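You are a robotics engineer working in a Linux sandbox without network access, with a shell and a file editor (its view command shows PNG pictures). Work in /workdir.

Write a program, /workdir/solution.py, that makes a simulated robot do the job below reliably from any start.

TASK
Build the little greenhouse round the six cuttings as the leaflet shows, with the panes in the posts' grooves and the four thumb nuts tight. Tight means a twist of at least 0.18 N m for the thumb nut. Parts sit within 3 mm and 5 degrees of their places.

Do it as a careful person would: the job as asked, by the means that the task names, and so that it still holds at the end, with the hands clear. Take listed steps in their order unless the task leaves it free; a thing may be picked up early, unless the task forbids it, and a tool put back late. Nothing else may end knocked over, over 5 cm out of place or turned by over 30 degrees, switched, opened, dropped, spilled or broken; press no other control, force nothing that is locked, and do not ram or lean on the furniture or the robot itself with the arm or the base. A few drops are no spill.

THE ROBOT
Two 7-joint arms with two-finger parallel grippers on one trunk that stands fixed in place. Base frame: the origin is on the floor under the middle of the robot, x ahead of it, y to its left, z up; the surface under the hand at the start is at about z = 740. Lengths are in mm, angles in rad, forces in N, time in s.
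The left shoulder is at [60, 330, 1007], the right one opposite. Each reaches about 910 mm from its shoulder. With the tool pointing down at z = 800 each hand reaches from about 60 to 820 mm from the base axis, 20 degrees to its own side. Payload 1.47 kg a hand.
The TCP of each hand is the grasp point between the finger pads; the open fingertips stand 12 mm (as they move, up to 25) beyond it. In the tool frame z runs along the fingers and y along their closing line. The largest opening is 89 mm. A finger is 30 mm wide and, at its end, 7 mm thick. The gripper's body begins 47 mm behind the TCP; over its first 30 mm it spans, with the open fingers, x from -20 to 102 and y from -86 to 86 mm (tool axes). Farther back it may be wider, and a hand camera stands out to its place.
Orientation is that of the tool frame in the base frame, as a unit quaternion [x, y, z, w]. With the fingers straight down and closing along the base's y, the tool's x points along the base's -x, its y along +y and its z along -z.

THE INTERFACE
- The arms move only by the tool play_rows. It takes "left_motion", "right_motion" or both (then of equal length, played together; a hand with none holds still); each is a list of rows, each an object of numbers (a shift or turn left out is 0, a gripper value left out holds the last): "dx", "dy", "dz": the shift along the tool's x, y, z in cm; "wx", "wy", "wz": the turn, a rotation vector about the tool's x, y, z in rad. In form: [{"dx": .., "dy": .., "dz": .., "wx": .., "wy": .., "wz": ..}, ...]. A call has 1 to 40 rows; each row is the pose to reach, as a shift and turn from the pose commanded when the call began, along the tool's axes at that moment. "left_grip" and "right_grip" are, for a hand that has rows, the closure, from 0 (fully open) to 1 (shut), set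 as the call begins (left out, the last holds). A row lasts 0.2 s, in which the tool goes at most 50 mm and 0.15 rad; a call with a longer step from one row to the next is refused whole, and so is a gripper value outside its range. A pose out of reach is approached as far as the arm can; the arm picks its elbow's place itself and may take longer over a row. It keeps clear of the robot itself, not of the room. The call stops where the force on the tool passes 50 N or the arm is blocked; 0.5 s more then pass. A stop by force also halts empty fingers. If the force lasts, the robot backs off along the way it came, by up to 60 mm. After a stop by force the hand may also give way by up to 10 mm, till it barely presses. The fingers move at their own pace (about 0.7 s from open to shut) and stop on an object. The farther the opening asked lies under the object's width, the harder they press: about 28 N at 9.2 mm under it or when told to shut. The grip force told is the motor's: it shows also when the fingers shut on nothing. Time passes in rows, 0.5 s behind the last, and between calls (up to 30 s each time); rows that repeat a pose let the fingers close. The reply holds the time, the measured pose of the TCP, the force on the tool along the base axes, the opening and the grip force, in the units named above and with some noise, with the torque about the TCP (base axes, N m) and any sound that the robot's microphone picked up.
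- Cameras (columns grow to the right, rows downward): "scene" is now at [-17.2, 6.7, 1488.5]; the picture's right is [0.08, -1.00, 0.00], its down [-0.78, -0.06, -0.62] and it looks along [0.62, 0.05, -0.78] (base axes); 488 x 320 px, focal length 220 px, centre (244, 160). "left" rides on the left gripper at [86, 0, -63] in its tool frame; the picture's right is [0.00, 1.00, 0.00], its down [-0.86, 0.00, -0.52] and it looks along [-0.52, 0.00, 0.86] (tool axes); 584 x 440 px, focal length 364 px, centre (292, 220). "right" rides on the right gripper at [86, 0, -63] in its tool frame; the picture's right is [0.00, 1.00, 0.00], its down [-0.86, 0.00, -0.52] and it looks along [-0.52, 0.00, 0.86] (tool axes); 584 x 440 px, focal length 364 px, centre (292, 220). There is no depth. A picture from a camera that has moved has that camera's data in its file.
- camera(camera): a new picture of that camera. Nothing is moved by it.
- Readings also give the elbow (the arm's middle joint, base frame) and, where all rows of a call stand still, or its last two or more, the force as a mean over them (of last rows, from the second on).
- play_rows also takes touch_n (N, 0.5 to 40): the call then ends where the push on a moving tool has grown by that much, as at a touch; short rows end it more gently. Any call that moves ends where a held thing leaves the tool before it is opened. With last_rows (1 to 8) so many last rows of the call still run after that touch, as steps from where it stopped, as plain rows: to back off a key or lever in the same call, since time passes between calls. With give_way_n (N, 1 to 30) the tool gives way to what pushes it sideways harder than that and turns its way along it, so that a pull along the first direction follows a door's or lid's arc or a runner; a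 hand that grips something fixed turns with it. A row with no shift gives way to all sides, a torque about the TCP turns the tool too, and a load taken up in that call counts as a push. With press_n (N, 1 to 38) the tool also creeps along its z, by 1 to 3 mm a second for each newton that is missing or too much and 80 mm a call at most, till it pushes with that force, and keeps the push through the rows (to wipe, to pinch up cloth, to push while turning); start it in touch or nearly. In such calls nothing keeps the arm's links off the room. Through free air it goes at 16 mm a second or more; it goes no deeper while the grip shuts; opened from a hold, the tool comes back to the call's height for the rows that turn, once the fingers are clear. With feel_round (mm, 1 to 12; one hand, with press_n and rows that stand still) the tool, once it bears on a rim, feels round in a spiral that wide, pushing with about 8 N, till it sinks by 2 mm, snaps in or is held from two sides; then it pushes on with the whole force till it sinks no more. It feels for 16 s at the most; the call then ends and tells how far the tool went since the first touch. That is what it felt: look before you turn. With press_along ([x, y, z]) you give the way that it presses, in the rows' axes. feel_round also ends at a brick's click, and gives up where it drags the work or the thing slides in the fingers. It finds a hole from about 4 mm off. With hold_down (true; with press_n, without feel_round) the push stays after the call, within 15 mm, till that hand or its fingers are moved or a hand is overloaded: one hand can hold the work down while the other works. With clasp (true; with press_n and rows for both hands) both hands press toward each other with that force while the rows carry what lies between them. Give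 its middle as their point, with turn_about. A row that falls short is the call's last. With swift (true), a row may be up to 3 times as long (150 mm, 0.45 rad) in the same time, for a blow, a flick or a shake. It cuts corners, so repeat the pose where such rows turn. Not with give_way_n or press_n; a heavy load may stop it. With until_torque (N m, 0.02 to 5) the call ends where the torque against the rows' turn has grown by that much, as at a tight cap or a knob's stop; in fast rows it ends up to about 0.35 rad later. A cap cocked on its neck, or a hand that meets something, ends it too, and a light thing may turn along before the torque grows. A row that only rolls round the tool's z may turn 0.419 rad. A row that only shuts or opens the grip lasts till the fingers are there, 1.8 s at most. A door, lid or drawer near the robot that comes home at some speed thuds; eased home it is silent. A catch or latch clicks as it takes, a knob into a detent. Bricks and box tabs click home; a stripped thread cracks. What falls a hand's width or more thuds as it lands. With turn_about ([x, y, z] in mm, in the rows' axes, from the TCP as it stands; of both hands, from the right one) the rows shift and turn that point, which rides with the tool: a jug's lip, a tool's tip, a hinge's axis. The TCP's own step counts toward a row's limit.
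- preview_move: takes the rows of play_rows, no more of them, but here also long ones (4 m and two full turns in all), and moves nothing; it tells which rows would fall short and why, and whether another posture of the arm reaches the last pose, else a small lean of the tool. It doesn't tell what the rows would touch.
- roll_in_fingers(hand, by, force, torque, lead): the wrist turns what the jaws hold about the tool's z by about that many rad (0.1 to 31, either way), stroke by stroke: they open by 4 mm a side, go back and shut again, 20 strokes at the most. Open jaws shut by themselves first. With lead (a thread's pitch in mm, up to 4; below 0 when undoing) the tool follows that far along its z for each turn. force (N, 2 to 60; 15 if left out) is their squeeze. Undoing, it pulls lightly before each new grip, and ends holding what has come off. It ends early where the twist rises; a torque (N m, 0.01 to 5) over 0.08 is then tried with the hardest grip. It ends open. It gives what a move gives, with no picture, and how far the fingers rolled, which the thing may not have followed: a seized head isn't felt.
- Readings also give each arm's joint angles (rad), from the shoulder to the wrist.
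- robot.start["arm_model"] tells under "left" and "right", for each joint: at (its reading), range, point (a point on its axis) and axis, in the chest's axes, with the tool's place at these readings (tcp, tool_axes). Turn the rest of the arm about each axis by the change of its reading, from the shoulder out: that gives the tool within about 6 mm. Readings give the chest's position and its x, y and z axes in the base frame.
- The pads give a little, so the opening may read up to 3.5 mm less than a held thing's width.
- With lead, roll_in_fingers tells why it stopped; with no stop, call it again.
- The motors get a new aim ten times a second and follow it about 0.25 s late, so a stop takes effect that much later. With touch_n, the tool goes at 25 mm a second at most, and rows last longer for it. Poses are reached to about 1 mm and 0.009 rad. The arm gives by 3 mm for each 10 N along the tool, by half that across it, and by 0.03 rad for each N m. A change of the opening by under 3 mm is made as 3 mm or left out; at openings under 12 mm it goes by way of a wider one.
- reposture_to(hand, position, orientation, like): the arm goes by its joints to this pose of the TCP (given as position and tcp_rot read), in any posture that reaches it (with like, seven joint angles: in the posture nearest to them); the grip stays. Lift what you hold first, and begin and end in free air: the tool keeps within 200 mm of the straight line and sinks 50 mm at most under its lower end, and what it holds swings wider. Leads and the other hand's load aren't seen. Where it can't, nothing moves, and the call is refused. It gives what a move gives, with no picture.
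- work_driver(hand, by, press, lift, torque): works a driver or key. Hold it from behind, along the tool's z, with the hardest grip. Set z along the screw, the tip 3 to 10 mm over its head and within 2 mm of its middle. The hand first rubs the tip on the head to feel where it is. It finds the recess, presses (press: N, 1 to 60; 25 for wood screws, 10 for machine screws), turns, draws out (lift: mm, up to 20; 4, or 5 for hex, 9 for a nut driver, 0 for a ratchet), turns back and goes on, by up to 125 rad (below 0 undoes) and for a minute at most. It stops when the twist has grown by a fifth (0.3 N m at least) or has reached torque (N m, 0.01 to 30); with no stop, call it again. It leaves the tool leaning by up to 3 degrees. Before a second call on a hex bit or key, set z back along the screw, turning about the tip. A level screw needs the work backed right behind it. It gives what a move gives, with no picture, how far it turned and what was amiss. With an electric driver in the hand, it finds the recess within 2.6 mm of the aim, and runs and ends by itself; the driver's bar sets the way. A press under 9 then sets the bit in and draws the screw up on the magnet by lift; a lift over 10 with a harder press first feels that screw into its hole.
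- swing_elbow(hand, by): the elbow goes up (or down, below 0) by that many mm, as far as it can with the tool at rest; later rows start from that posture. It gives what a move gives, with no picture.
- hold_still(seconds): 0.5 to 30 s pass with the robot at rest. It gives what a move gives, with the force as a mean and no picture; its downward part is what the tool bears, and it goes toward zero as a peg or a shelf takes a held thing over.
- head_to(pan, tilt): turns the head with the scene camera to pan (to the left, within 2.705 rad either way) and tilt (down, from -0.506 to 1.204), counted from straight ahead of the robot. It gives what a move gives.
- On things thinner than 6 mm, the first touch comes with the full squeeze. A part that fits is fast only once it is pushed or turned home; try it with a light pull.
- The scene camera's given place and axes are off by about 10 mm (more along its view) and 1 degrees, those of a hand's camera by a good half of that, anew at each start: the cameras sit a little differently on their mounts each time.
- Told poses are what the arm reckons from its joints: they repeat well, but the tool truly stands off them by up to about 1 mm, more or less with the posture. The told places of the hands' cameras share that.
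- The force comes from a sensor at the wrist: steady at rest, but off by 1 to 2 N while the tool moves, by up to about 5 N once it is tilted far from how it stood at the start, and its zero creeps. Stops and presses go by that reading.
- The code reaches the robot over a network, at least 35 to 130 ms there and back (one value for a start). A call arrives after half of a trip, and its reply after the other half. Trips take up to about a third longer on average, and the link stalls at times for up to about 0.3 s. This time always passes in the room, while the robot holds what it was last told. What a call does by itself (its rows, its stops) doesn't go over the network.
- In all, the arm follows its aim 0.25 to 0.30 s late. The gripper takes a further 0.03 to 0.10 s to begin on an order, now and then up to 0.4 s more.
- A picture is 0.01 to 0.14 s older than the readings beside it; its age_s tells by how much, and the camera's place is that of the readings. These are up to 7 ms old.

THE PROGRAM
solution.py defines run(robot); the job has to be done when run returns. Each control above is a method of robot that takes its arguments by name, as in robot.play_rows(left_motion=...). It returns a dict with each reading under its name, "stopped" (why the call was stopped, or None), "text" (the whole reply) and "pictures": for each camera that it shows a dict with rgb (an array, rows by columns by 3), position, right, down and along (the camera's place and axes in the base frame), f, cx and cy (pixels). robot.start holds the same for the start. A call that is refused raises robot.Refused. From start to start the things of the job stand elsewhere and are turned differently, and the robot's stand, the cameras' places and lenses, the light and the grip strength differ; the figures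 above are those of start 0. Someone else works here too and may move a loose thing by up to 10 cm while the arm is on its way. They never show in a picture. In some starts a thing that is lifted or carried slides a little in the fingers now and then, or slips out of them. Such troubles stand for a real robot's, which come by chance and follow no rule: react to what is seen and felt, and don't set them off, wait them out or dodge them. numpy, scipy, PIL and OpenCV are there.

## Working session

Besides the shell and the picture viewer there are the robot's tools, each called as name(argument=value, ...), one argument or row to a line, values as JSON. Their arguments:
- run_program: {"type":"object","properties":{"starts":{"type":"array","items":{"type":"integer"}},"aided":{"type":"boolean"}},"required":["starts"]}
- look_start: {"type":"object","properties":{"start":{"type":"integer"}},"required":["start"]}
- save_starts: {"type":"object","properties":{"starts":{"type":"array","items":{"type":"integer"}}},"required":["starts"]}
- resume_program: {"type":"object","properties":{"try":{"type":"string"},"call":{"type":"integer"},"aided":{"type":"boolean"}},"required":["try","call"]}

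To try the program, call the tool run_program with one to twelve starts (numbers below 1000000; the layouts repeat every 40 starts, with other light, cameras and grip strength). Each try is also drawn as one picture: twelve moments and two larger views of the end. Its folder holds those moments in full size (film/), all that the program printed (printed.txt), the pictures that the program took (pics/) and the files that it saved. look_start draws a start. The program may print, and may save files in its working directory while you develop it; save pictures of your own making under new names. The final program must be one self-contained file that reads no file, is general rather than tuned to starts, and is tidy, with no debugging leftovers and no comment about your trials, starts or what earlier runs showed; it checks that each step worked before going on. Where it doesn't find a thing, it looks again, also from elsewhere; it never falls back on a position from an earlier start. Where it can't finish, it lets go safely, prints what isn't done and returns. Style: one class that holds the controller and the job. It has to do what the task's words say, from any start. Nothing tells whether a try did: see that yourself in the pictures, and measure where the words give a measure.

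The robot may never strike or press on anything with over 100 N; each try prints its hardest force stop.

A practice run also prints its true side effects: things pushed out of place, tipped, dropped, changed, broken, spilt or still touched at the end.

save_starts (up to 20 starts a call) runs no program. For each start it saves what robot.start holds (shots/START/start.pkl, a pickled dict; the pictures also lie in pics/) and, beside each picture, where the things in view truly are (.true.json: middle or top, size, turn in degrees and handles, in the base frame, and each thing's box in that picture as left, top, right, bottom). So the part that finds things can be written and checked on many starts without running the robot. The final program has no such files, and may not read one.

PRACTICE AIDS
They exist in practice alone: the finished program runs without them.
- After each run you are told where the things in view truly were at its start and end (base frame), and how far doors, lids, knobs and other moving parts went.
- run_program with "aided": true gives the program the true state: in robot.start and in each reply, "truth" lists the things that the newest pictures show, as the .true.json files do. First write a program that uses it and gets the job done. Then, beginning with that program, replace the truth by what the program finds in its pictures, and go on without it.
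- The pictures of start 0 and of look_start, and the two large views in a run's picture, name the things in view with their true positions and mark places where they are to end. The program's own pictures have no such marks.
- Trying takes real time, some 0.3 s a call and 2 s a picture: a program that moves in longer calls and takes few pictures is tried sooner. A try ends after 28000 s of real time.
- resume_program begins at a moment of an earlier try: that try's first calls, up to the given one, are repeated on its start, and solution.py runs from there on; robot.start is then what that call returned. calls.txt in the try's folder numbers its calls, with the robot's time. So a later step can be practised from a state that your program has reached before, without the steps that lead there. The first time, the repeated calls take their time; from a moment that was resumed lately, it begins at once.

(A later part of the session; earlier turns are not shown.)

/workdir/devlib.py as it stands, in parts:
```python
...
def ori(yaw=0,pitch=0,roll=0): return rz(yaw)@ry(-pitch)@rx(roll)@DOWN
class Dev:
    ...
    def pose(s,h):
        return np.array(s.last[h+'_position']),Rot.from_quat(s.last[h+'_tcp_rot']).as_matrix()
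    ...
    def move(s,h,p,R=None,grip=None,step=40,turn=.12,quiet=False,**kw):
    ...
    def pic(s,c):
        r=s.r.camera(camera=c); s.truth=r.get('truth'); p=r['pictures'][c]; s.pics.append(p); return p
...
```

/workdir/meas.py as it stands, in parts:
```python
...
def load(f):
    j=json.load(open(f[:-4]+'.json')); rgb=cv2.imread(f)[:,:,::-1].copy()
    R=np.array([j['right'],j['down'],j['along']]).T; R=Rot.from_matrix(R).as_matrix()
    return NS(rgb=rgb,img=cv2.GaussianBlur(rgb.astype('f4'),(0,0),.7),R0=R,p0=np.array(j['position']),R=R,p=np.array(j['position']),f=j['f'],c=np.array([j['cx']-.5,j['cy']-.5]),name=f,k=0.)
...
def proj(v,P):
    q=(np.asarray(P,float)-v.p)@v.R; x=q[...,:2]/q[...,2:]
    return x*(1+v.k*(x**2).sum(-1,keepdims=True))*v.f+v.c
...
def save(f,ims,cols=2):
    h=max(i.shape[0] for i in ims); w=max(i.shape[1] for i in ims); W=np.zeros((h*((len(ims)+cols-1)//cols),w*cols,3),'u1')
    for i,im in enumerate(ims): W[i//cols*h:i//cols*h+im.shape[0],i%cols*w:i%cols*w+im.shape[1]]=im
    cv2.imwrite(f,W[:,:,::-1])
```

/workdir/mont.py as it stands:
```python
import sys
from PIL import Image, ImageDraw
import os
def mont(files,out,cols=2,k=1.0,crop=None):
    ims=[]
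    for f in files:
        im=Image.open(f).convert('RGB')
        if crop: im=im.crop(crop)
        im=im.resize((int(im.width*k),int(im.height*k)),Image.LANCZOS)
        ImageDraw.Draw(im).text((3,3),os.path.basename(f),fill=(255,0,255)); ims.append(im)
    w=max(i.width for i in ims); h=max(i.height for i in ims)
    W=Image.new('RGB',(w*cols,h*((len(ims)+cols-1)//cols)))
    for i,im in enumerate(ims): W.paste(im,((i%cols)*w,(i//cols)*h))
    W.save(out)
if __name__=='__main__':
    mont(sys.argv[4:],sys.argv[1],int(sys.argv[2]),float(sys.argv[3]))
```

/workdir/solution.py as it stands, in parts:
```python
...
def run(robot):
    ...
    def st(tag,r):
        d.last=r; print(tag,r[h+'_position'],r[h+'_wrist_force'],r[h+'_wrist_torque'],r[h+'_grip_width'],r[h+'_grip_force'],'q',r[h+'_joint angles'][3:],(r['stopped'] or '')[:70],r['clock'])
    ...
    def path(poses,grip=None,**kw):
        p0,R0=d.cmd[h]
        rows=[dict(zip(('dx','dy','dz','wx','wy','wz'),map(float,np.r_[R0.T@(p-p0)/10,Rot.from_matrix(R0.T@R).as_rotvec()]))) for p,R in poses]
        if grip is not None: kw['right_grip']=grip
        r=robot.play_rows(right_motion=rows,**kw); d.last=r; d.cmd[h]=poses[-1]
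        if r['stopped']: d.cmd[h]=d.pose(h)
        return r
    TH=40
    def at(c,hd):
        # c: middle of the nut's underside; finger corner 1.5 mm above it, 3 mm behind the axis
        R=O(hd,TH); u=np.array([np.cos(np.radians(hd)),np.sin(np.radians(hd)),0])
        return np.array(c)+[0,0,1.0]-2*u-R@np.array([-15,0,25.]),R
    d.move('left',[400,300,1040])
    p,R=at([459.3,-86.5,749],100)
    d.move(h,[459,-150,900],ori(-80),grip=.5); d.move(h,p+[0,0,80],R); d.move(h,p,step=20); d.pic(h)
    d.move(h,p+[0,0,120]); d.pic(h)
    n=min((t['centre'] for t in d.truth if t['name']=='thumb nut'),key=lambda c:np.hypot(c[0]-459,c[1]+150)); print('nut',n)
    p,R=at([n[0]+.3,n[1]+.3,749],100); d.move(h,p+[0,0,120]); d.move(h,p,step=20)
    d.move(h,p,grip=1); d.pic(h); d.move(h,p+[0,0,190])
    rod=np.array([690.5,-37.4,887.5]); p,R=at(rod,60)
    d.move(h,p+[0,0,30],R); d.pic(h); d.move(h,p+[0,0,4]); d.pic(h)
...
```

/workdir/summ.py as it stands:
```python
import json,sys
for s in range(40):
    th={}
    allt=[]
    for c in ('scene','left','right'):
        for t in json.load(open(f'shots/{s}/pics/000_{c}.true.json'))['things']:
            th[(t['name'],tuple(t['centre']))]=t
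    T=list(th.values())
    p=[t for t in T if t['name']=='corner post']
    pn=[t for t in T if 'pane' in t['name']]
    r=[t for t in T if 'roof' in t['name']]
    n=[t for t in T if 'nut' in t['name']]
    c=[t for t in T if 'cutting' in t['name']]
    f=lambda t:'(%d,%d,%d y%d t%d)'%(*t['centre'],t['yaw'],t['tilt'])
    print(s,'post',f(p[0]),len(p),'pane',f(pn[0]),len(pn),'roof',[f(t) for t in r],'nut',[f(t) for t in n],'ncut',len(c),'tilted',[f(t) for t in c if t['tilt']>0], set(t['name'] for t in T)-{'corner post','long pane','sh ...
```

```bash
cd /workdir; python3 - <<'E'
s=open('solution.py').read()
a=s.index("    d.move('left',[400,300,1040])"); 
s=s[:a]+'''    d.move('left',[400,300,1040],quiet=True)
    q=dict(quiet=True)
    d.move(h,[459.5,-86.5,860],ori(),grip=.5,**q)
    d.move(h,[459.5,-86.5,776],step=20,**q); d.pic(h)
    d.move(h,[459.5,-86.5,776],grip=1,**q); d.pic(h)
    d.move(h,[459.5,-86.5,940],**q); d.move(h,[540.5,-37.4,930],ori(10),**q)
    d.move(h,[540.5,-37.4,918],**q)
    r=d.move(h,[540.5,-37.4,905],step=1,touch_n=3,**q); st('touch',r)
    r=robot.play_rows(right_motion=[{}]*6,press_n=4); st('press',r); d.cmd[h]=d.pose(h)
    c=np.array([540.5,-37.4,r['right_position'][2]-27])
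    d.move(h,d.cmd[h][0],grip=.5,**q); d.move(h,[540.5,-37.4,960],**q); d.pic(h)
    d.move(h,[540.5,-37.4,960],ori(-85),**q)
    p,R=at(c,95); d.move(h,p+[0,0,40],R,**q); d.move(h,p,step=10,**q); d.pic(h)
    r=path([d.cmd[h]]*2,grip=1); st('  shut',r)
    for k in range(40):
        hs=np.linspace(95,25,11)
        r=path([at(c-[0,0,i/10*70/360],a) for i,a in enumerate(hs)][1:],until_torque=.25); st('turn %d'%k,r)
        if r['stopped']: break
        c=c-[0,0,70/360]
        path([d.cmd[h]]*2,grip=.58)
        path([at(c,a) for a in hs[::-1]][1:])
        r=path([d.cmd[h]]*2,grip=1)
        if k%12==0: st('  shut',r); d.pic(h)
    r=robot.hold_still(seconds=.5); st('hold',r); d.pic(h)
    path([d.cmd[h]]*2,grip=.5); d.move(h,d.cmd[h][0]+[0,0,60],**q); d.pic(h)
    for i in range(30): print('.'*70)
'''
open('solution.py','w').write(s)
E
```

```text
(no output)
```

run_program(
  starts=[0],
)

```text
start 0: the program ran to its end; ended at 115 s after 66 calls; force stops 0; side effects: none; picture: runs/010_start0/film.png
truly, at the start (base frame, mm): cocoon cutting middle [448.0, -222.0, 791.0], turned -71.0 degrees; cocoon cutting middle [605.0, -443.0, 773.0], turned -92.0 degrees; cocoon cutting middle [647.0, -115.0, 791.0], turned -80.0 degrees; cocoon cutting middle [451.0, -321.0, 791.0], turned -171.0 degrees; cocoon cutting middle [535.0, -281.0, 791.0], turned 105.0 degrees; cocoon cutting middle [782.0, -262.0, 791.0], turned -102.0 degrees; corner post middle [480.0, 470.0, 799.0], turned 0.0 degrees; corner post middle [480.0, 408.0, 799.0], turned -180.0 degrees; corner post middle [480.0, 346.0, 799.0], turned -90.0 degrees; corner post middle [480.0, 284.0, 799.0], turned 90.0 degrees; long pane middle [735.0, -235.0, 796.0], turned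 -90.0 degrees; long pane middle [690.0, -235.0, 796.0], turned -90.0 degrees; short pane middle [645.0, -235.0, 796.0], turned -90.0 degrees; short pane middle [600.0, -235.0, 796.0], turned -90.0 degrees; greenhouse roof middle [645.0, 451.0, 765.0], turned -118.0 degrees; thumb nut middle [402.0, 78.0, 751.0], turned 154.0 degrees
truly, at the end (base frame, mm): cocoon cutting middle [448.0, -222.0, 791.0], turned -71.0 degrees; cocoon cutting middle [605.0, -443.0, 773.0], turned -92.0 degrees; cocoon cutting middle [647.0, -115.0, 791.0], turned -80.0 degrees; cocoon cutting middle [451.0, -321.0, 791.0], turned -171.0 degrees; cocoon cutting middle [535.0, -281.0, 791.0], turned 105.0 degrees; cocoon cutting middle [782.0, -262.0, 791.0], turned -102.0 degrees; corner post middle [480.0, 470.0, 799.0], turned 0.0 degrees; corner post middle [480.0, 408.0, 799.0], turned -180.0 degrees; corner post middle [480.0, 346.0, 799.0], turned -90.0 degrees; corner post middle [480.0, 284.0, 799.0], turned 90.0 degrees; long pane middle [735.0, -235.0, 796.0], turned -90.0 degrees; long pane middle [690.0, -235.0, 796.0], turned -90.0 degrees; short pane middle [645.0, -235.0, 796.0], turned -90.0 degrees; short pane middle [600.0, -235.0, 796.0], turned -90.0 degrees; greenhouse roof middle [645.0, 451.0, 765.0], turned -118.0 degrees; thumb nut middle [402.0, 78.0, 751.0], turned 154.0 degrees
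 [-0.12, -0.04, 0.07] 24.8 27.5 q [2.407, 0.538, -0.072, -0.279]  102.2
turn 10 [540.7, -41.5, 914.3] [-0.9, -0.5, 0.7] [0.06, -0.05, -0.02] 0.0 21.7 q [2.175, 1.066, 0.562, -1.693] stopped in row 4 (right hand): the held thing left the tool; the comma 110.2
hold [540.7, -41.4, 914.3] [-0.2, -0.9, 0.4] [0.04, -0.03, 0.0] 0.0 22.9 q [2.175, 1.065, 0.56, -1.691]  111.2
......................................................................
......................................................................
......................................................................
......................................................................
......................................................................
......................................................................
......................................................................
......................................................................
......................................................................
......................................................................
......................................................................
......................................................................
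......................................................................
......................................................................
......................................................................
......................................................................
......................................................................
......................................................................
......................................................................
......................................................................
......................................................................
......................................................................
......................................................................
......................................................................
......................................................................
......................................................................
......................................................................
......................................................................
......................................................................
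......................................................................
```

```bash
cd /workdir; R=$(ls -d runs/*|tail -1); grep -v -F ...... $R/printed.txt | sed 's/ q [^]]*]//' | cut -c1-150 | grep -v -E "turn (1[0-9]|2[0-6]|[5-9]) "; P=$R/pics; L=($(ls $P/*_right.png)); python3 mont.py v/b.png 3 0.8 ${L[4]} ${L[-2]} ${L[-1]}
```

```text
touch [540.9, -38.0, 913.9] [-0.4, -0.8, 0.2] [0.01, -0.02, 0.02] 24.8 28.0 stopped in row 7 (right hand): the force on the tool changed by as muc 13.
press [540.6, -37.7, 909.9] [0.3, -0.8, -0.3] [0.04, 0.07, 0.02] 24.8 27.9  15.1
  shut [541.2, -43.8, 912.4] [0.0, -0.6, 0.3] [0.07, -0.02, 0.06] 25.7 28.1  25.5
turn 0 [534.0, -41.3, 912.6] [-1.9, -2.1, 1.1] [0.0, 0.07, 0.01] 25.2 27.9  28.1
  shut [540.8, -43.8, 911.9] [-3.1, -2.3, 0.7] [0.09, 0.06, 0.01] 26.9 28.6  33.2
turn 1 [534.3, -41.3, 912.0] [-3.3, -3.4, 1.3] [-0.06, 0.04, -0.01] 26.9 28.0  36.0
turn 2 [534.4, -42.0, 912.0] [-1.5, -3.2, 0.9] [-0.05, -0.05, 0.0] 24.8 27.8  44.4
turn 3 [535.2, -42.8, 911.8] [-2.4, -3.1, 2.3] [-0.01, 0.05, 0.01] 26.9 27.9  52.1
turn 4 [535.1, -43.3, 912.1] [-0.7, -4.0, 0.1] [0.0, -0.02, 0.03] 25.2 28.3  60.5
hold [540.7, -41.4, 914.3] [-0.2, -0.9, 0.4] [0.04, -0.03, 0.0] 0.0 22.9  111.2
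```

View /workdir/v/b.png

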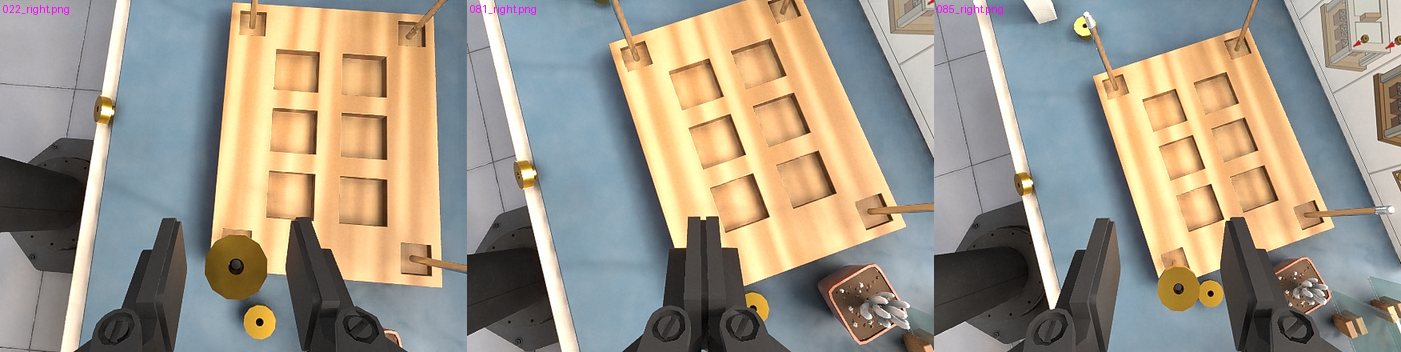

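```bash
cd /workdir
cat > col.py <<'E'
from meas import *
rows=[]
def samp(v,P):
    u=np.round(proj(v,np.array(P,float))).astype(int); h,w=v.rgb.shape[:2]
    ok=(u[:,0]>2)&(u[:,0]<w-3)&(u[:,1]>2)&(u[:,1]<min(h-3,300))
    return v.rgb[u[ok,1],u[ok,0]].astype(float)
def chroma(c): c=np.log(c+8); return np.c_[c[:,0]-c[:,1],c[:,1]-c[:,2]]
im=np.full((900,1500,3),255,'u1')
rng=np.random.default_rng(0)
for s in range(40):
  for cam in('left','right'):
    v=load(f'shots/{s}/pics/000_{cam}.png'); T=json.load(open(f'shots/{s}/pics/000_{cam}.true.json'))['things']
    p=[t for t in T if t['name']=='corner post'][0]['centre']; xb,yb=p[0]+135,p[1]-405
    S={'mat':([[xb-150+rng.uniform(-30,30),yb+rng.uniform(-400,200),749] for i in range(60)],(0,0,255)),'wood':([[xb+rng.uniform(-90,90),yb+rng.uniform(-115,115),771] for i in range(60)],(0,160,0)),
       'table':([[xb+rng.uniform(-190,200),yb-465+rng.uniform(-10,10),733] for i in range(20)],(0,200,200)),'planter':([[xb+rng.uniform(45,50),yb-540-rng.uniform(0,100),770] for i in range(20)],(255,0,255))}
    pp=[];nn=[]
    for t in T:
        c=np.array(t['centre'])
        if 'cutting' in t['name'] and t['tilt']==0:
            d=(v.p-c)[:2]
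            if np.hypot(*d)>150: d/=np.hypot(*d); pp+=[[c[0]+d[0]*20+rng.uniform(-6,6),c[1]+d[1]*20+rng.uniform(-6,6),768] for i in range(8)]
        if 'nut' in t['name']: nn+=[c+rng.uniform(-6,6,3) for i in range(20)]
    if pp: S['pot']=(pp,(255,0,0))
    if nn: S['nut']=(nn,(200,160,0))
    m=np.median(chroma(samp(v,S['mat'][0])),0) if len(samp(v,S['mat'][0]))>10 else None
    for k,(P,col) in S.items():
        c=samp(v,P)
        if not len(c): continue
        for a,b in chroma(c):
            cv2.circle(im,(int(250+a*400),int(650-b*400)),1,col,-1)
            if m is not None: cv2.circle(im,(int(900+(a-m[0])*400),int(750-(b-m[1])*400)),1,col,-1)
for a in np.arange(-.4,1.3,.2):
    cv2.putText(im,'%.1f'%a,(int(240+a*400),890),0,.4,(0,0,0)); cv2.putText(im,'%.1f'%a,(5,int(650-a*400)),0,.4,(0,0,0))
save('v/a.png',[cv2.resize(im,None,fx=.8,fy=.8,interpolation=cv2.INTER_AREA)],1)
E
python3 col.py
```

```text
(no output)
```

View /workdir/v/a.png

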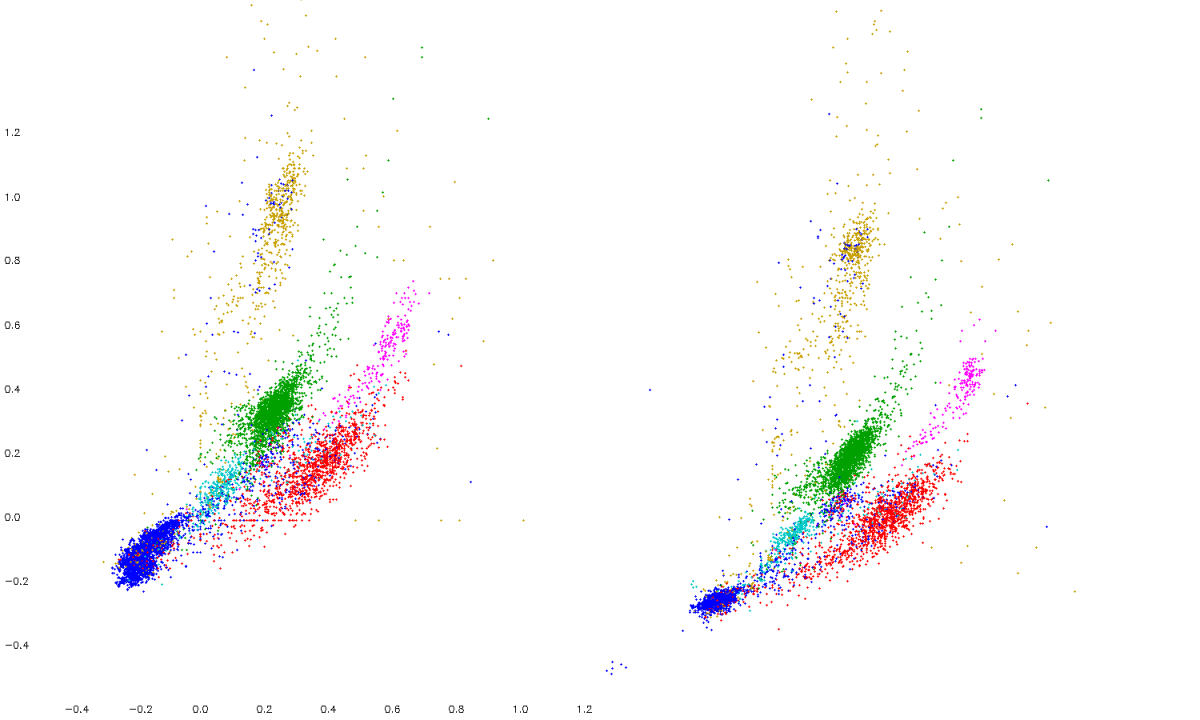

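```bash
cd /workdir; ls; cat devlib.py; cat meas.py
```

```text
__pycache__
col.py
devlib.py
m1.py
m2.py
m3.py
m4.py
meas.py
mont.py
pics
runs
shots
solution.py
start0
summ.py
v
x.pkl
import numpy as np, pickle
from scipy.spatial.transform import Rotation as Rot
DOWN=np.diag([-1.,1.,-1.])
def rz(a): return Rot.from_euler('z',a,degrees=True).as_matrix()
def ry(a): return Rot.from_euler('y',a,degrees=True).as_matrix()
def rx(a): return Rot.from_euler('x',a,degrees=True).as_matrix()
def ori(yaw=0,pitch=0,roll=0): return rz(yaw)@ry(-pitch)@rx(roll)@DOWN
class Dev:
    def __init__(s,robot):
        s.r=robot; s.last=robot.start; s.cmd={h:s.pose(h) for h in('left','right')}; s.pics=[]
    def pose(s,h):
        return np.array(s.last[h+'_position']),Rot.from_quat(s.last[h+'_tcp_rot']).as_matrix()
    def rows(s,h,p,R,step=40,turn=.12):
        p0,R0=s.cmd[h]; d=R0.T@(np.array(p,float)-p0); w=Rot.from_matrix(R0.T@R).as_rotvec()
        n=int(max(1,np.ceil(np.linalg.norm(d)/step),np.ceil(np.linalg.norm(w)/turn)))
        return [dict(zip(('dx','dy','dz','wx','wy','wz'),map(float,np.r_[d/10,w]*(i+1)/n))) for i in range(n)]
    def move(s,h,p,R=None,grip=None,step=40,turn=.12,quiet=False,**kw):
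        if R is None: R=s.cmd[h][1]
        rows=s.rows(h,p,R,step,turn)
        a={h+'_motion':rows}
        if grip is not None: a[h+'_grip']=grip
        s.last=s.r.play_rows(**a,**kw)
        s.cmd[h]=(np.array(p,float),R)
        q,Q=s.pose(h)
        if s.last['stopped'] or np.linalg.norm(q-p)>2.5 or Rot.from_matrix(Q.T@R).magnitude()>.02: s.cmd[h]=(q,Q)
        if not quiet: print(h,'to',np.round(p,1),'at',q,'rot err %.3f'%Rot.from_matrix(Q.T@R).magnitude(),'F',s.last[h+'_wrist_force'],'T',s.last[h+'_wrist_torque'],'w',s.last[h+'_grip_width'],s.last[h+'_grip_force'],'stop',s.last['stopped'],'t',s.last['clock'],'q',s.last[h+'_joint angles'])
        return s.last
    def pic(s,c):
        r=s.r.camera(camera=c); s.truth=r.get('truth'); p=r['pictures'][c]; s.pics.append(p); return p
    def look(s,h,tgt,dist,yaw,pitch,**k):
        R=ori(yaw,pitch); a=R@np.array([-.517,0,.856]); cam=np.array(tgt)-a*dist
        s.move(h,cam-R@np.array([86,0,-63.]),R,**k); return s.pic(h)
import numpy as np, json, cv2, glob
from types import SimpleNamespace as NS
from scipy.spatial.transform import Rotation as Rot
from scipy.optimize import least_squares
from scipy.ndimage import map_coordinates
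def load(f):
    j=json.load(open(f[:-4]+'.json')); rgb=cv2.imread(f)[:,:,::-1].copy()
    R=np.array([j['right'],j['down'],j['along']]).T; R=Rot.from_matrix(R).as_matrix()
    return NS(rgb=rgb,img=cv2.GaussianBlur(rgb.astype('f4'),(0,0),.7),R0=R,p0=np.array(j['position']),R=R,p=np.array(j['position']),f=j['f'],c=np.array([j['cx']-.5,j['cy']-.5]),name=f,k=0.)
def mount(v,m):
    v.R=v.R0@Rot.from_rotvec(m[3:6]/100).as_matrix(); v.p=v.p0+v.R0@m[:3]
def proj(v,P):
    q=(np.asarray(P,float)-v.p)@v.R; x=q[...,:2]/q[...,2:]
    return x*(1+v.k*(x**2).sum(-1,keepdims=True))*v.f+v.c
def ray(v,uv):
    uv=np.asarray(uv,float); d=np.concatenate([(uv-v.c)/v.f,np.ones(uv.shape[:-1]+(1,))],-1)@v.R.T; return d
def onz(v,uv,z,ax=2):
    d=ray(v,uv); return v.p+d*((z-v.p[ax])/d[...,ax:ax+1])
def search(v,P,T,reach):
    u=proj(v,P); t=proj(v,P+.1*T)-u; t/=np.linalg.norm(t,axis=1,keepdims=True)+1e-9; n=np.c_[-t[:,1],t[:,0]]
    s=np.arange(-reach-1,reach+1.01,.5); g=0
    for o in (-1,0,1):
        xy=(u[:,None]+n[:,None]*s[None,:,None]+o*t[:,None]).astype('f4')
        g=g+cv2.remap(v.img,xy[...,0],xy[...,1],cv2.INTER_CUBIC,borderMode=cv2.BORDER_REPLICATE)/3
    g=np.linalg.norm(g[:,2:]-g[:,:-2],axis=2); s=s[1:-1]
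    k=np.argmax((g*np.exp(-.5*(s/reach)**2))[:,1:-1],1)+1; i=np.arange(len(u))
    a,b,c=g[i,k-1],g[i,k],g[i,k+1]; ok=(b>=a)&(b>=c)&(b>8)
    off=s[k]+.25*(a-c)/np.minimum(a-2*b+c,-1e-6)
    h,w=v.img.shape[:2]; ok&=(u[:,0]>4)&(u[:,0]<w-5)&(u[:,1]>4)&(u[:,1]<h-5)
    e=u+n*off[:,None]
    ii=np.clip(e.astype(int),0,[w-1,h-1]); dark=cv2.dilate((v.rgb.max(2)<45).astype('u1'),np.ones((7,7)))
    ok&=~((dark[ii[:,1],ii[:,0]]>0)&(e[:,1]>280))
    return e,n,ok,b
def seg(a,b,n):
    a=np.array(a,float);b=np.array(b,float); t=np.linspace(.1,.9,n)[:,None]; return np.c_[a+(b-a)*t,np.tile((b-a)/np.linalg.norm(b-a),(n,1))]
def rect(x,y,hx,hy,z,n):
    c=[(x-hx,y-hy,z),(x+hx,y-hy,z),(x+hx,y+hy,z),(x-hx,y+hy,z)]; return np.vstack([seg(c[i],c[(i+1)%4],n) for i in range(4)])
def circ(x,y,z,r,n):
    a=np.arange(n)*2*np.pi/n; return np.c_[x+r*np.cos(a),y+r*np.sin(a),z+0*a,-np.sin(a),np.cos(a),0*a]
def fit(views,model,x0,free,reaches=(8,6,4,3,2,2),verbose=True):
    x=dict(x0)
    for reach in reaches:
        obs=[]
        for v in views:
            E=model(x,v); obs.append(search(v,E[:,:3],E[:,3:],reach))
        def res(y):
            xx=dict(x); xx.update(zip(free,y)); out=[]
            for v,(e,n,ok,b) in zip(views,obs):
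                E=model(xx,v); out.append((((proj(v,E[:,:3])-e)*n).sum(1)*np.minimum(1,b/25))[ok])
            return np.concatenate(out)
        r=least_squares(res,[x[k] for k in free],loss='cauchy',f_scale=max(.3,reach/6),max_nfev=15); x.update(zip(free,r.x))
    if verbose: print('n',len(r.fun),'med',np.median(abs(r.fun)).round(3),{k:round(float(x[k]),3) for k in free})
    return x
def draw(v,E,k=2,box=None):
    im=cv2.resize(v.rgb,None,fx=k,fy=k,interpolation=cv2.INTER_CUBIC)
    for u in proj(v,E[:,:3]): cv2.circle(im,tuple(np.round(((u+.5)*k-.5)*16).astype(int).tolist()),12,(255,0,0),-1,cv2.LINE_AA,4)
    return im if box is None else im[box[1]*k:box[3]*k,box[0]*k:box[2]*k]
def save(f,ims,cols=2):
    h=max(i.shape[0] for i in ims); w=max(i.shape[1] for i in ims); W=np.zeros((h*((len(ims)+cols-1)//cols),w*cols,3),'u1')
    for i,im in enumerate(ims): W[i//cols*h:i//cols*h+im.shape[0],i%cols*w:i%cols*w+im.shape[1]]=im
    cv2.imwrite(f,W[:,:,::-1])
```

View /workdir/start0/pics/000_scene.png

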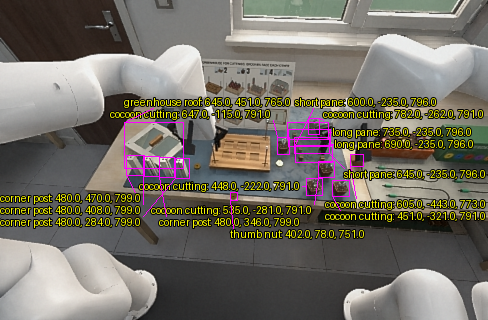

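```bash
cd /workdir; ls runs; ls runs/004_start0/pics/*.png | head -40; ls runs/006_start0/pics/*.png; python3 summ.py | head -130; cat mont.py
```

```text
002_start1
004_start0
005_start0
006_start0
007_start0
008_start0
009_start0
010_start0
runs/004_start0/pics/000_left.png
runs/004_start0/pics/000_right.png
runs/004_start0/pics/000_scene.png
runs/004_start0/pics/004_left.png
runs/004_start0/pics/007_left.png
runs/004_start0/pics/009_left.png
runs/004_start0/pics/011_left.png
runs/004_start0/pics/013_left.png
runs/004_start0/pics/016_left.png
runs/004_start0/pics/018_left.png
runs/004_start0/pics/020_left.png
runs/004_start0/pics/023_left.png
runs/004_start0/pics/025_left.png
runs/004_start0/pics/027_left.png
runs/004_start0/pics/030_left.png
runs/004_start0/pics/033_right.png
runs/004_start0/pics/036_right.png
runs/004_start0/pics/038_right.png
runs/004_start0/pics/040_right.png
runs/004_start0/pics/043_scene.png
runs/006_start0/pics/000_left.png
runs/006_start0/pics/000_right.png
runs/006_start0/pics/000_scene.png
runs/006_start0/pics/003_left.png
runs/006_start0/pics/005_left.png
runs/006_start0/pics/008_left.png
runs/006_start0/pics/010_left.png
runs/006_start0/pics/012_left.png
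runs/006_start0/pics/015_left.png
runs/006_start0/pics/017_left.png
runs/006_start0/pics/019_left.png
runs/006_start0/pics/022_left.png
runs/006_start0/pics/024_left.png
runs/006_start0/pics/027_left.png
runs/006_start0/pics/029_left.png
runs/006_start0/pics/031_left.png
runs/006_start0/pics/034_left.png
runs/006_start0/pics/036_left.png
runs/006_start0/pics/038_left.png
runs/006_start0/pics/042_right.png
runs/006_start0/pics/044_right.png
runs/006_start0/pics/047_right.png
runs/006_start0/pics/049_right.png
runs/006_start0/pics/052_right.png
runs/006_start0/pics/054_right.png
runs/006_start0/pics/056_right.png
runs/006_start0/pics/059_right.png
runs/006_start0/pics/061_right.png
runs/006_start0/pics/064_right.png
runs/006_start0/pics/066_right.png
runs/006_start0/pics/069_right.png
runs/006_start0/pics/071_right.png
runs/006_start0/pics/076_right.png
runs/006_start0/pics/078_right.png
runs/006_start0/pics/081_right.png
runs/006_start0/pics/083_right.png
0 post (480,470,799 y0 t0) 4 pane (735,-235,796 y-90 t0) 4 roof ['(645,451,765 y-118 t0)'] nut ['(402,78,751 y154 t49)'] ncut 6 tilted ['(605,-443,773 y-92 t66)'] set()
1 post (580,420,799 y0 t0) 4 pane (835,-285,796 y-90 t0) 4 roof ['(757,371,765 y82 t0)'] nut ['(592,150,755 y94 t0)'] ncut 6 tilted ['(529,-484,763 y-94 t83)'] set()
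2 post (580,470,799 y0 t0) 4 pane (835,-235,796 y-90 t0) 4 roof ['(764,457,765 y4 t0)'] nut ['(744,320,755 y-111 t0)'] ncut 6 tilted ['(533,-413,785 y21 t19)'] set()
3 post (580,420,799 y0 t0) 4 pane (835,-285,796 y-90 t0) 4 roof ['(733,244,765 y-1 t0)'] nut ['(503,-82,751 y101 t49)'] ncut 6 tilted ['(541,-486,763 y94 t83)'] set()
4 post (580,370,799 y0 t0) 4 pane (835,-335,796 y-90 t0) 4 roof ['(758,361,765 y-16 t0)'] nut ['(545,-28,755 y104 t0)'] ncut 6 tilted ['(679,-542,772 y-86 t69)'] set()
5 post (580,370,799 y0 t0) 4 pane (835,-335,796 y-90 t0) 4 roof ['(785,326,765 y159 t0)'] nut ['(520,48,755 y-15 t0)'] ncut 6 tilted ['(558,-502,787 y141 t20)'] set()
6 post (530,520,799 y0 t0) 4 pane (785,-185,796 y-90 t0) 4 roof ['(707,505,765 y98 t0)'] nut ['(452,335,750 y-108 t42)'] ncut 6 tilted [] set()
7 post (530,470,799 y0 t0) 4 pane (785,-235,796 y-90 t0) 4 roof ['(702,470,765 y32 t0)'] nut ['(707,-104,755 y120 t0)'] ncut 6 tilted ['(679,-410,786 y44 t13)'] set()
8 post (530,370,799 y0 t0) 4 pane (785,-335,796 y-90 t0) 4 roof ['(731,332,765 y-109 t0)'] nut ['(617,122,755 y-15 t0)'] ncut 6 tilted ['(494,-545,773 y-92 t67)'] set()
9 post (580,370,799 y0 t0) 4 pane (835,-335,796 y-90 t0) 4 roof ['(722,280,765 y-90 t0)'] nut ['(528,149,755 y163 t0)'] ncut 6 tilted ['(667,-513,785 y-35 t20)'] set()
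10 post (480,370,799 y0 t0) 4 pane (735,-335,796 y-90 t0) 4 roof ['(725,305,765 y178 t0)'] nut ['(413,162,755 y-103 t0)'] ncut 6 tilted [] set()
11 post (480,470,799 y0 t0) 4 pane (735,-235,796 y-90 t0) 4 roof ['(645,365,765 y-90 t0)'] nut ['(459,217,755 y-172 t0)'] ncut 6 tilted [] set()
12 post (580,370,799 y0 t0) 4 pane (835,-335,796 y-90 t0) 4 roof ['(763,331,765 y-32 t0)'] nut ['(502,245,750 y-106 t43)'] ncut 6 tilted [] set()
13 post (530,420,799 y0 t0) 4 pane (785,-285,796 y-90 t0) 4 roof ['(743,379,765 y-95 t0)'] nut ['(463,-4,755 y45 t0)'] ncut 6 tilted ['(509,-492,772 y-163 t70)'] set()
14 post (430,320,799 y0 t0) 4 pane (685,-385,796 y-90 t0) 4 roof ['(595,215,765 y-90 t0)'] nut ['(353,-227,751 y29 t50)'] ncut 6 tilted [] set()
15 post (530,520,799 y0 t0) 4 pane (785,-185,796 y-90 t0) 4 roof ['(695,415,765 y-90 t0)'] nut ['(453,114,751 y87 t46)'] ncut 6 tilted [] set()
16 post (480,420,799 y0 t0) 4 pane (735,-285,796 y-90 t0) 4 roof ['(659,378,765 y95 t0)'] nut ['(523,224,755 y95 t0)'] ncut 6 tilted ['(641,-479,763 y16 t83)'] set()
17 post (530,520,799 y0 t0) 4 pane (785,-185,796 y-90 t0) 4 roof ['(708,510,765 y-16 t0)'] nut ['(681,312,755 y-34 t0)'] ncut 6 tilted [] set()
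18 post (580,470,799 y0 t0) 4 pane (835,-235,796 y-90 t0) 4 roof ['(766,437,765 y-58 t0)'] nut ['(680,218,755 y174 t0)'] ncut 6 tilted ['(640,-431,763 y-85 t83)'] set()
19 post (480,520,799 y0 t0) 4 pane (735,-185,796 y-90 t0) 4 roof ['(662,488,765 y172 t0)'] nut ['(414,526,755 y101 t0)'] ncut 6 tilted ['(548,-389,771 y-21 t72)'] set()
20 post (430,320,799 y0 t0) 4 pane (685,-385,796 y-90 t0) 4 roof ['(585,300,765 y89 t0)'] nut ['(373,-225,755 y-70 t0)'] ncut 6 tilted ['(458,-565,785 y51 t18)'] set()
21 post (530,420,799 y0 t0) 4 pane (785,-285,796 y-90 t0) 4 roof ['(695,315,765 y-90 t0)'] nut ['(509,184,755 y-15 t0)'] ncut 6 tilted [] set()
22 post (430,520,799 y0 t0) 4 pane (685,-185,796 y-90 t0) 4 roof ['(568,535,765 y100 t0)'] nut ['(652,328,755 y11 t0)'] ncut 6 tilted [] set()
23 post (430,370,799 y0 t0) 4 pane (685,-335,796 y-90 t0) 4 roof ['(585,326,765 y75 t0)'] nut ['(476,120,755 y-95 t0)'] ncut 6 tilted ['(465,-543,773 y-5 t66)'] set()
24 post (580,470,799 y0 t0) 4 pane (835,-235,796 y-90 t0) 4 roof ['(818,432,765 y-165 t0)'] nut ['(502,324,750 y-26 t43)'] ncut 6 tilted ['(745,-413,785 y30 t20)', '(648,-410,786 y44 t13)'] set()
25 post (480,320,799 y0 t0) 4 pane (735,-385,796 y-90 t0) 4 roof ['(645,215,765 y-90 t0)'] nut ['(466,20,755 y-75 t0)'] ncut 6 tilted [] set()
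26 post (430,520,799 y0 t0) 4 pane (685,-185,796 y-90 t0) 4 roof ['(601,491,765 y-127 t0)'] nut ['(351,157,748 y21 t20)'] ncut 6 tilted [] set()
27 post (580,370,799 y0 t0) 4 pane (835,-335,796 y-90 t0) 4 roof ['(795,327,765 y152 t0)'] nut ['(574,96,755 y13 t0)'] ncut 6 tilted ['(553,-539,773 y13 t67)'] set()
28 post (430,470,799 y0 t0) 4 pane (685,-235,796 y-90 t0) 4 roof ['(609,455,765 y-37 t0)'] nut ['(353,406,752 y-71 t59)'] ncut 6 tilted ['(514,-429,763 y14 t83)'] set()
29 post (530,370,799 y0 t0) 4 pane (785,-335,796 y-90 t0) 4 roof ['(695,265,765 y-90 t0)'] nut ['(451,-117,750 y-163 t43)'] ncut 6 tilted [] set()
30 post (480,370,799 y0 t0) 4 pane (735,-335,796 y-90 t0) 4 roof ['(651,298,765 y-89 t0)'] nut ['(482,-78,755 y145 t0)'] ncut 6 tilted ['(588,-545,773 y-88 t67)'] set()
31 post (430,420,799 y0 t0) 4 pane (685,-285,796 y-90 t0) 4 roof ['(604,396,765 y135 t0)'] nut ['(522,200,755 y-5 t0)'] ncut 6 tilted [] set()
32 post (430,370,799 y0 t0) 4 pane (685,-335,796 y-90 t0) 4 roof ['(597,301,765 y9 t0)'] nut ['(651,153,755 y-74 t0)'] ncut 6 tilted [] set()
33 post (430,420,799 y0 t0) 4 pane (685,-285,796 y-90 t0) 4 roof ['(638,400,765 y53 t0)'] nut ['(388,304,755 y157 t0)'] ncut 6 tilted ['(429,-465,785 y30 t18)', '(494,-463,785 y-124 t23)'] set()
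34 post (480,520,799 y0 t0) 4 pane (735,-185,796 y-90 t0) 4 roof ['(645,415,765 y-90 t0)'] nut ['(484,226,755 y-81 t0)'] ncut 6 tilted [] set()
35 post (530,470,799 y0 t0) 4 pane (785,-235,796 y-90 t0) 4 roof ['(727,455,765 y162 t0)'] nut ['(489,215,755 y17 t0)'] ncut 6 tilted ['(508,-415,785 y-72 t17)'] set()
36 post (430,470,799 y0 t0) 4 pane (685,-235,796 y-90 t0) 4 roof ['(616,451,765 y49 t0)'] nut ['(658,259,755 y-22 t0)'] ncut 6 tilted ['(404,-443,763 y178 t83)', '(488,-442,763 y90 t83)'] set()
37 post (530,470,799 y0 t0) 4 pane (785,-235,796 y-90 t0) 4 roof ['(708,412,765 y-179 t0)'] nut ['(480,163,755 y44 t0)'] ncut 6 tilted ['(548,-429,763 y-82 t83)', '(629,-433,771 y74 t69)'] set()
38 post (430,370,799 y0 t0) 4 pane (685,-335,796 y-90 t0) 4 roof ['(649,335,765 y38 t0)'] nut ['(486,152,755 y29 t0)'] ncut 6 tilted [] set()
39 post (580,320,799 y0 t0) 4 pane (835,-385,796 y-90 t0) 4 roof ['(745,215,765 y-90 t0)'] nut ['(622,243,755 y-20 t0)'] ncut 6 tilted ['(527,-591,773 y-15 t65)'] set()
import sys
from PIL import Image, ImageDraw
import os
def mont(files,out,cols=2,k=1.0,crop=None):
    ims=[]
    for f in files:
        im=Image.open(f).convert('RGB')
        if crop: im=im.crop(crop)
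        im=im.resize((int(im.width*k),int(im.height*k)),Image.LANCZOS)
        ImageDraw.Draw(im).text((3,3),os.path.basename(f),fill=(255,0,255)); ims.append(im)
    w=max(i.width for i in ims); h=max(i.height for i in ims)
    W=Image.new('RGB',(w*cols,h*((len(ims)+cols-1)//cols)))
    for i,im in enumerate(ims): W.paste(im,((i%cols)*w,(i//cols)*h))
    W.save(out)
if __name__=='__main__':
    mont(sys.argv[4:],sys.argv[1],int(sys.argv[2]),float(sys.argv[3]))
```

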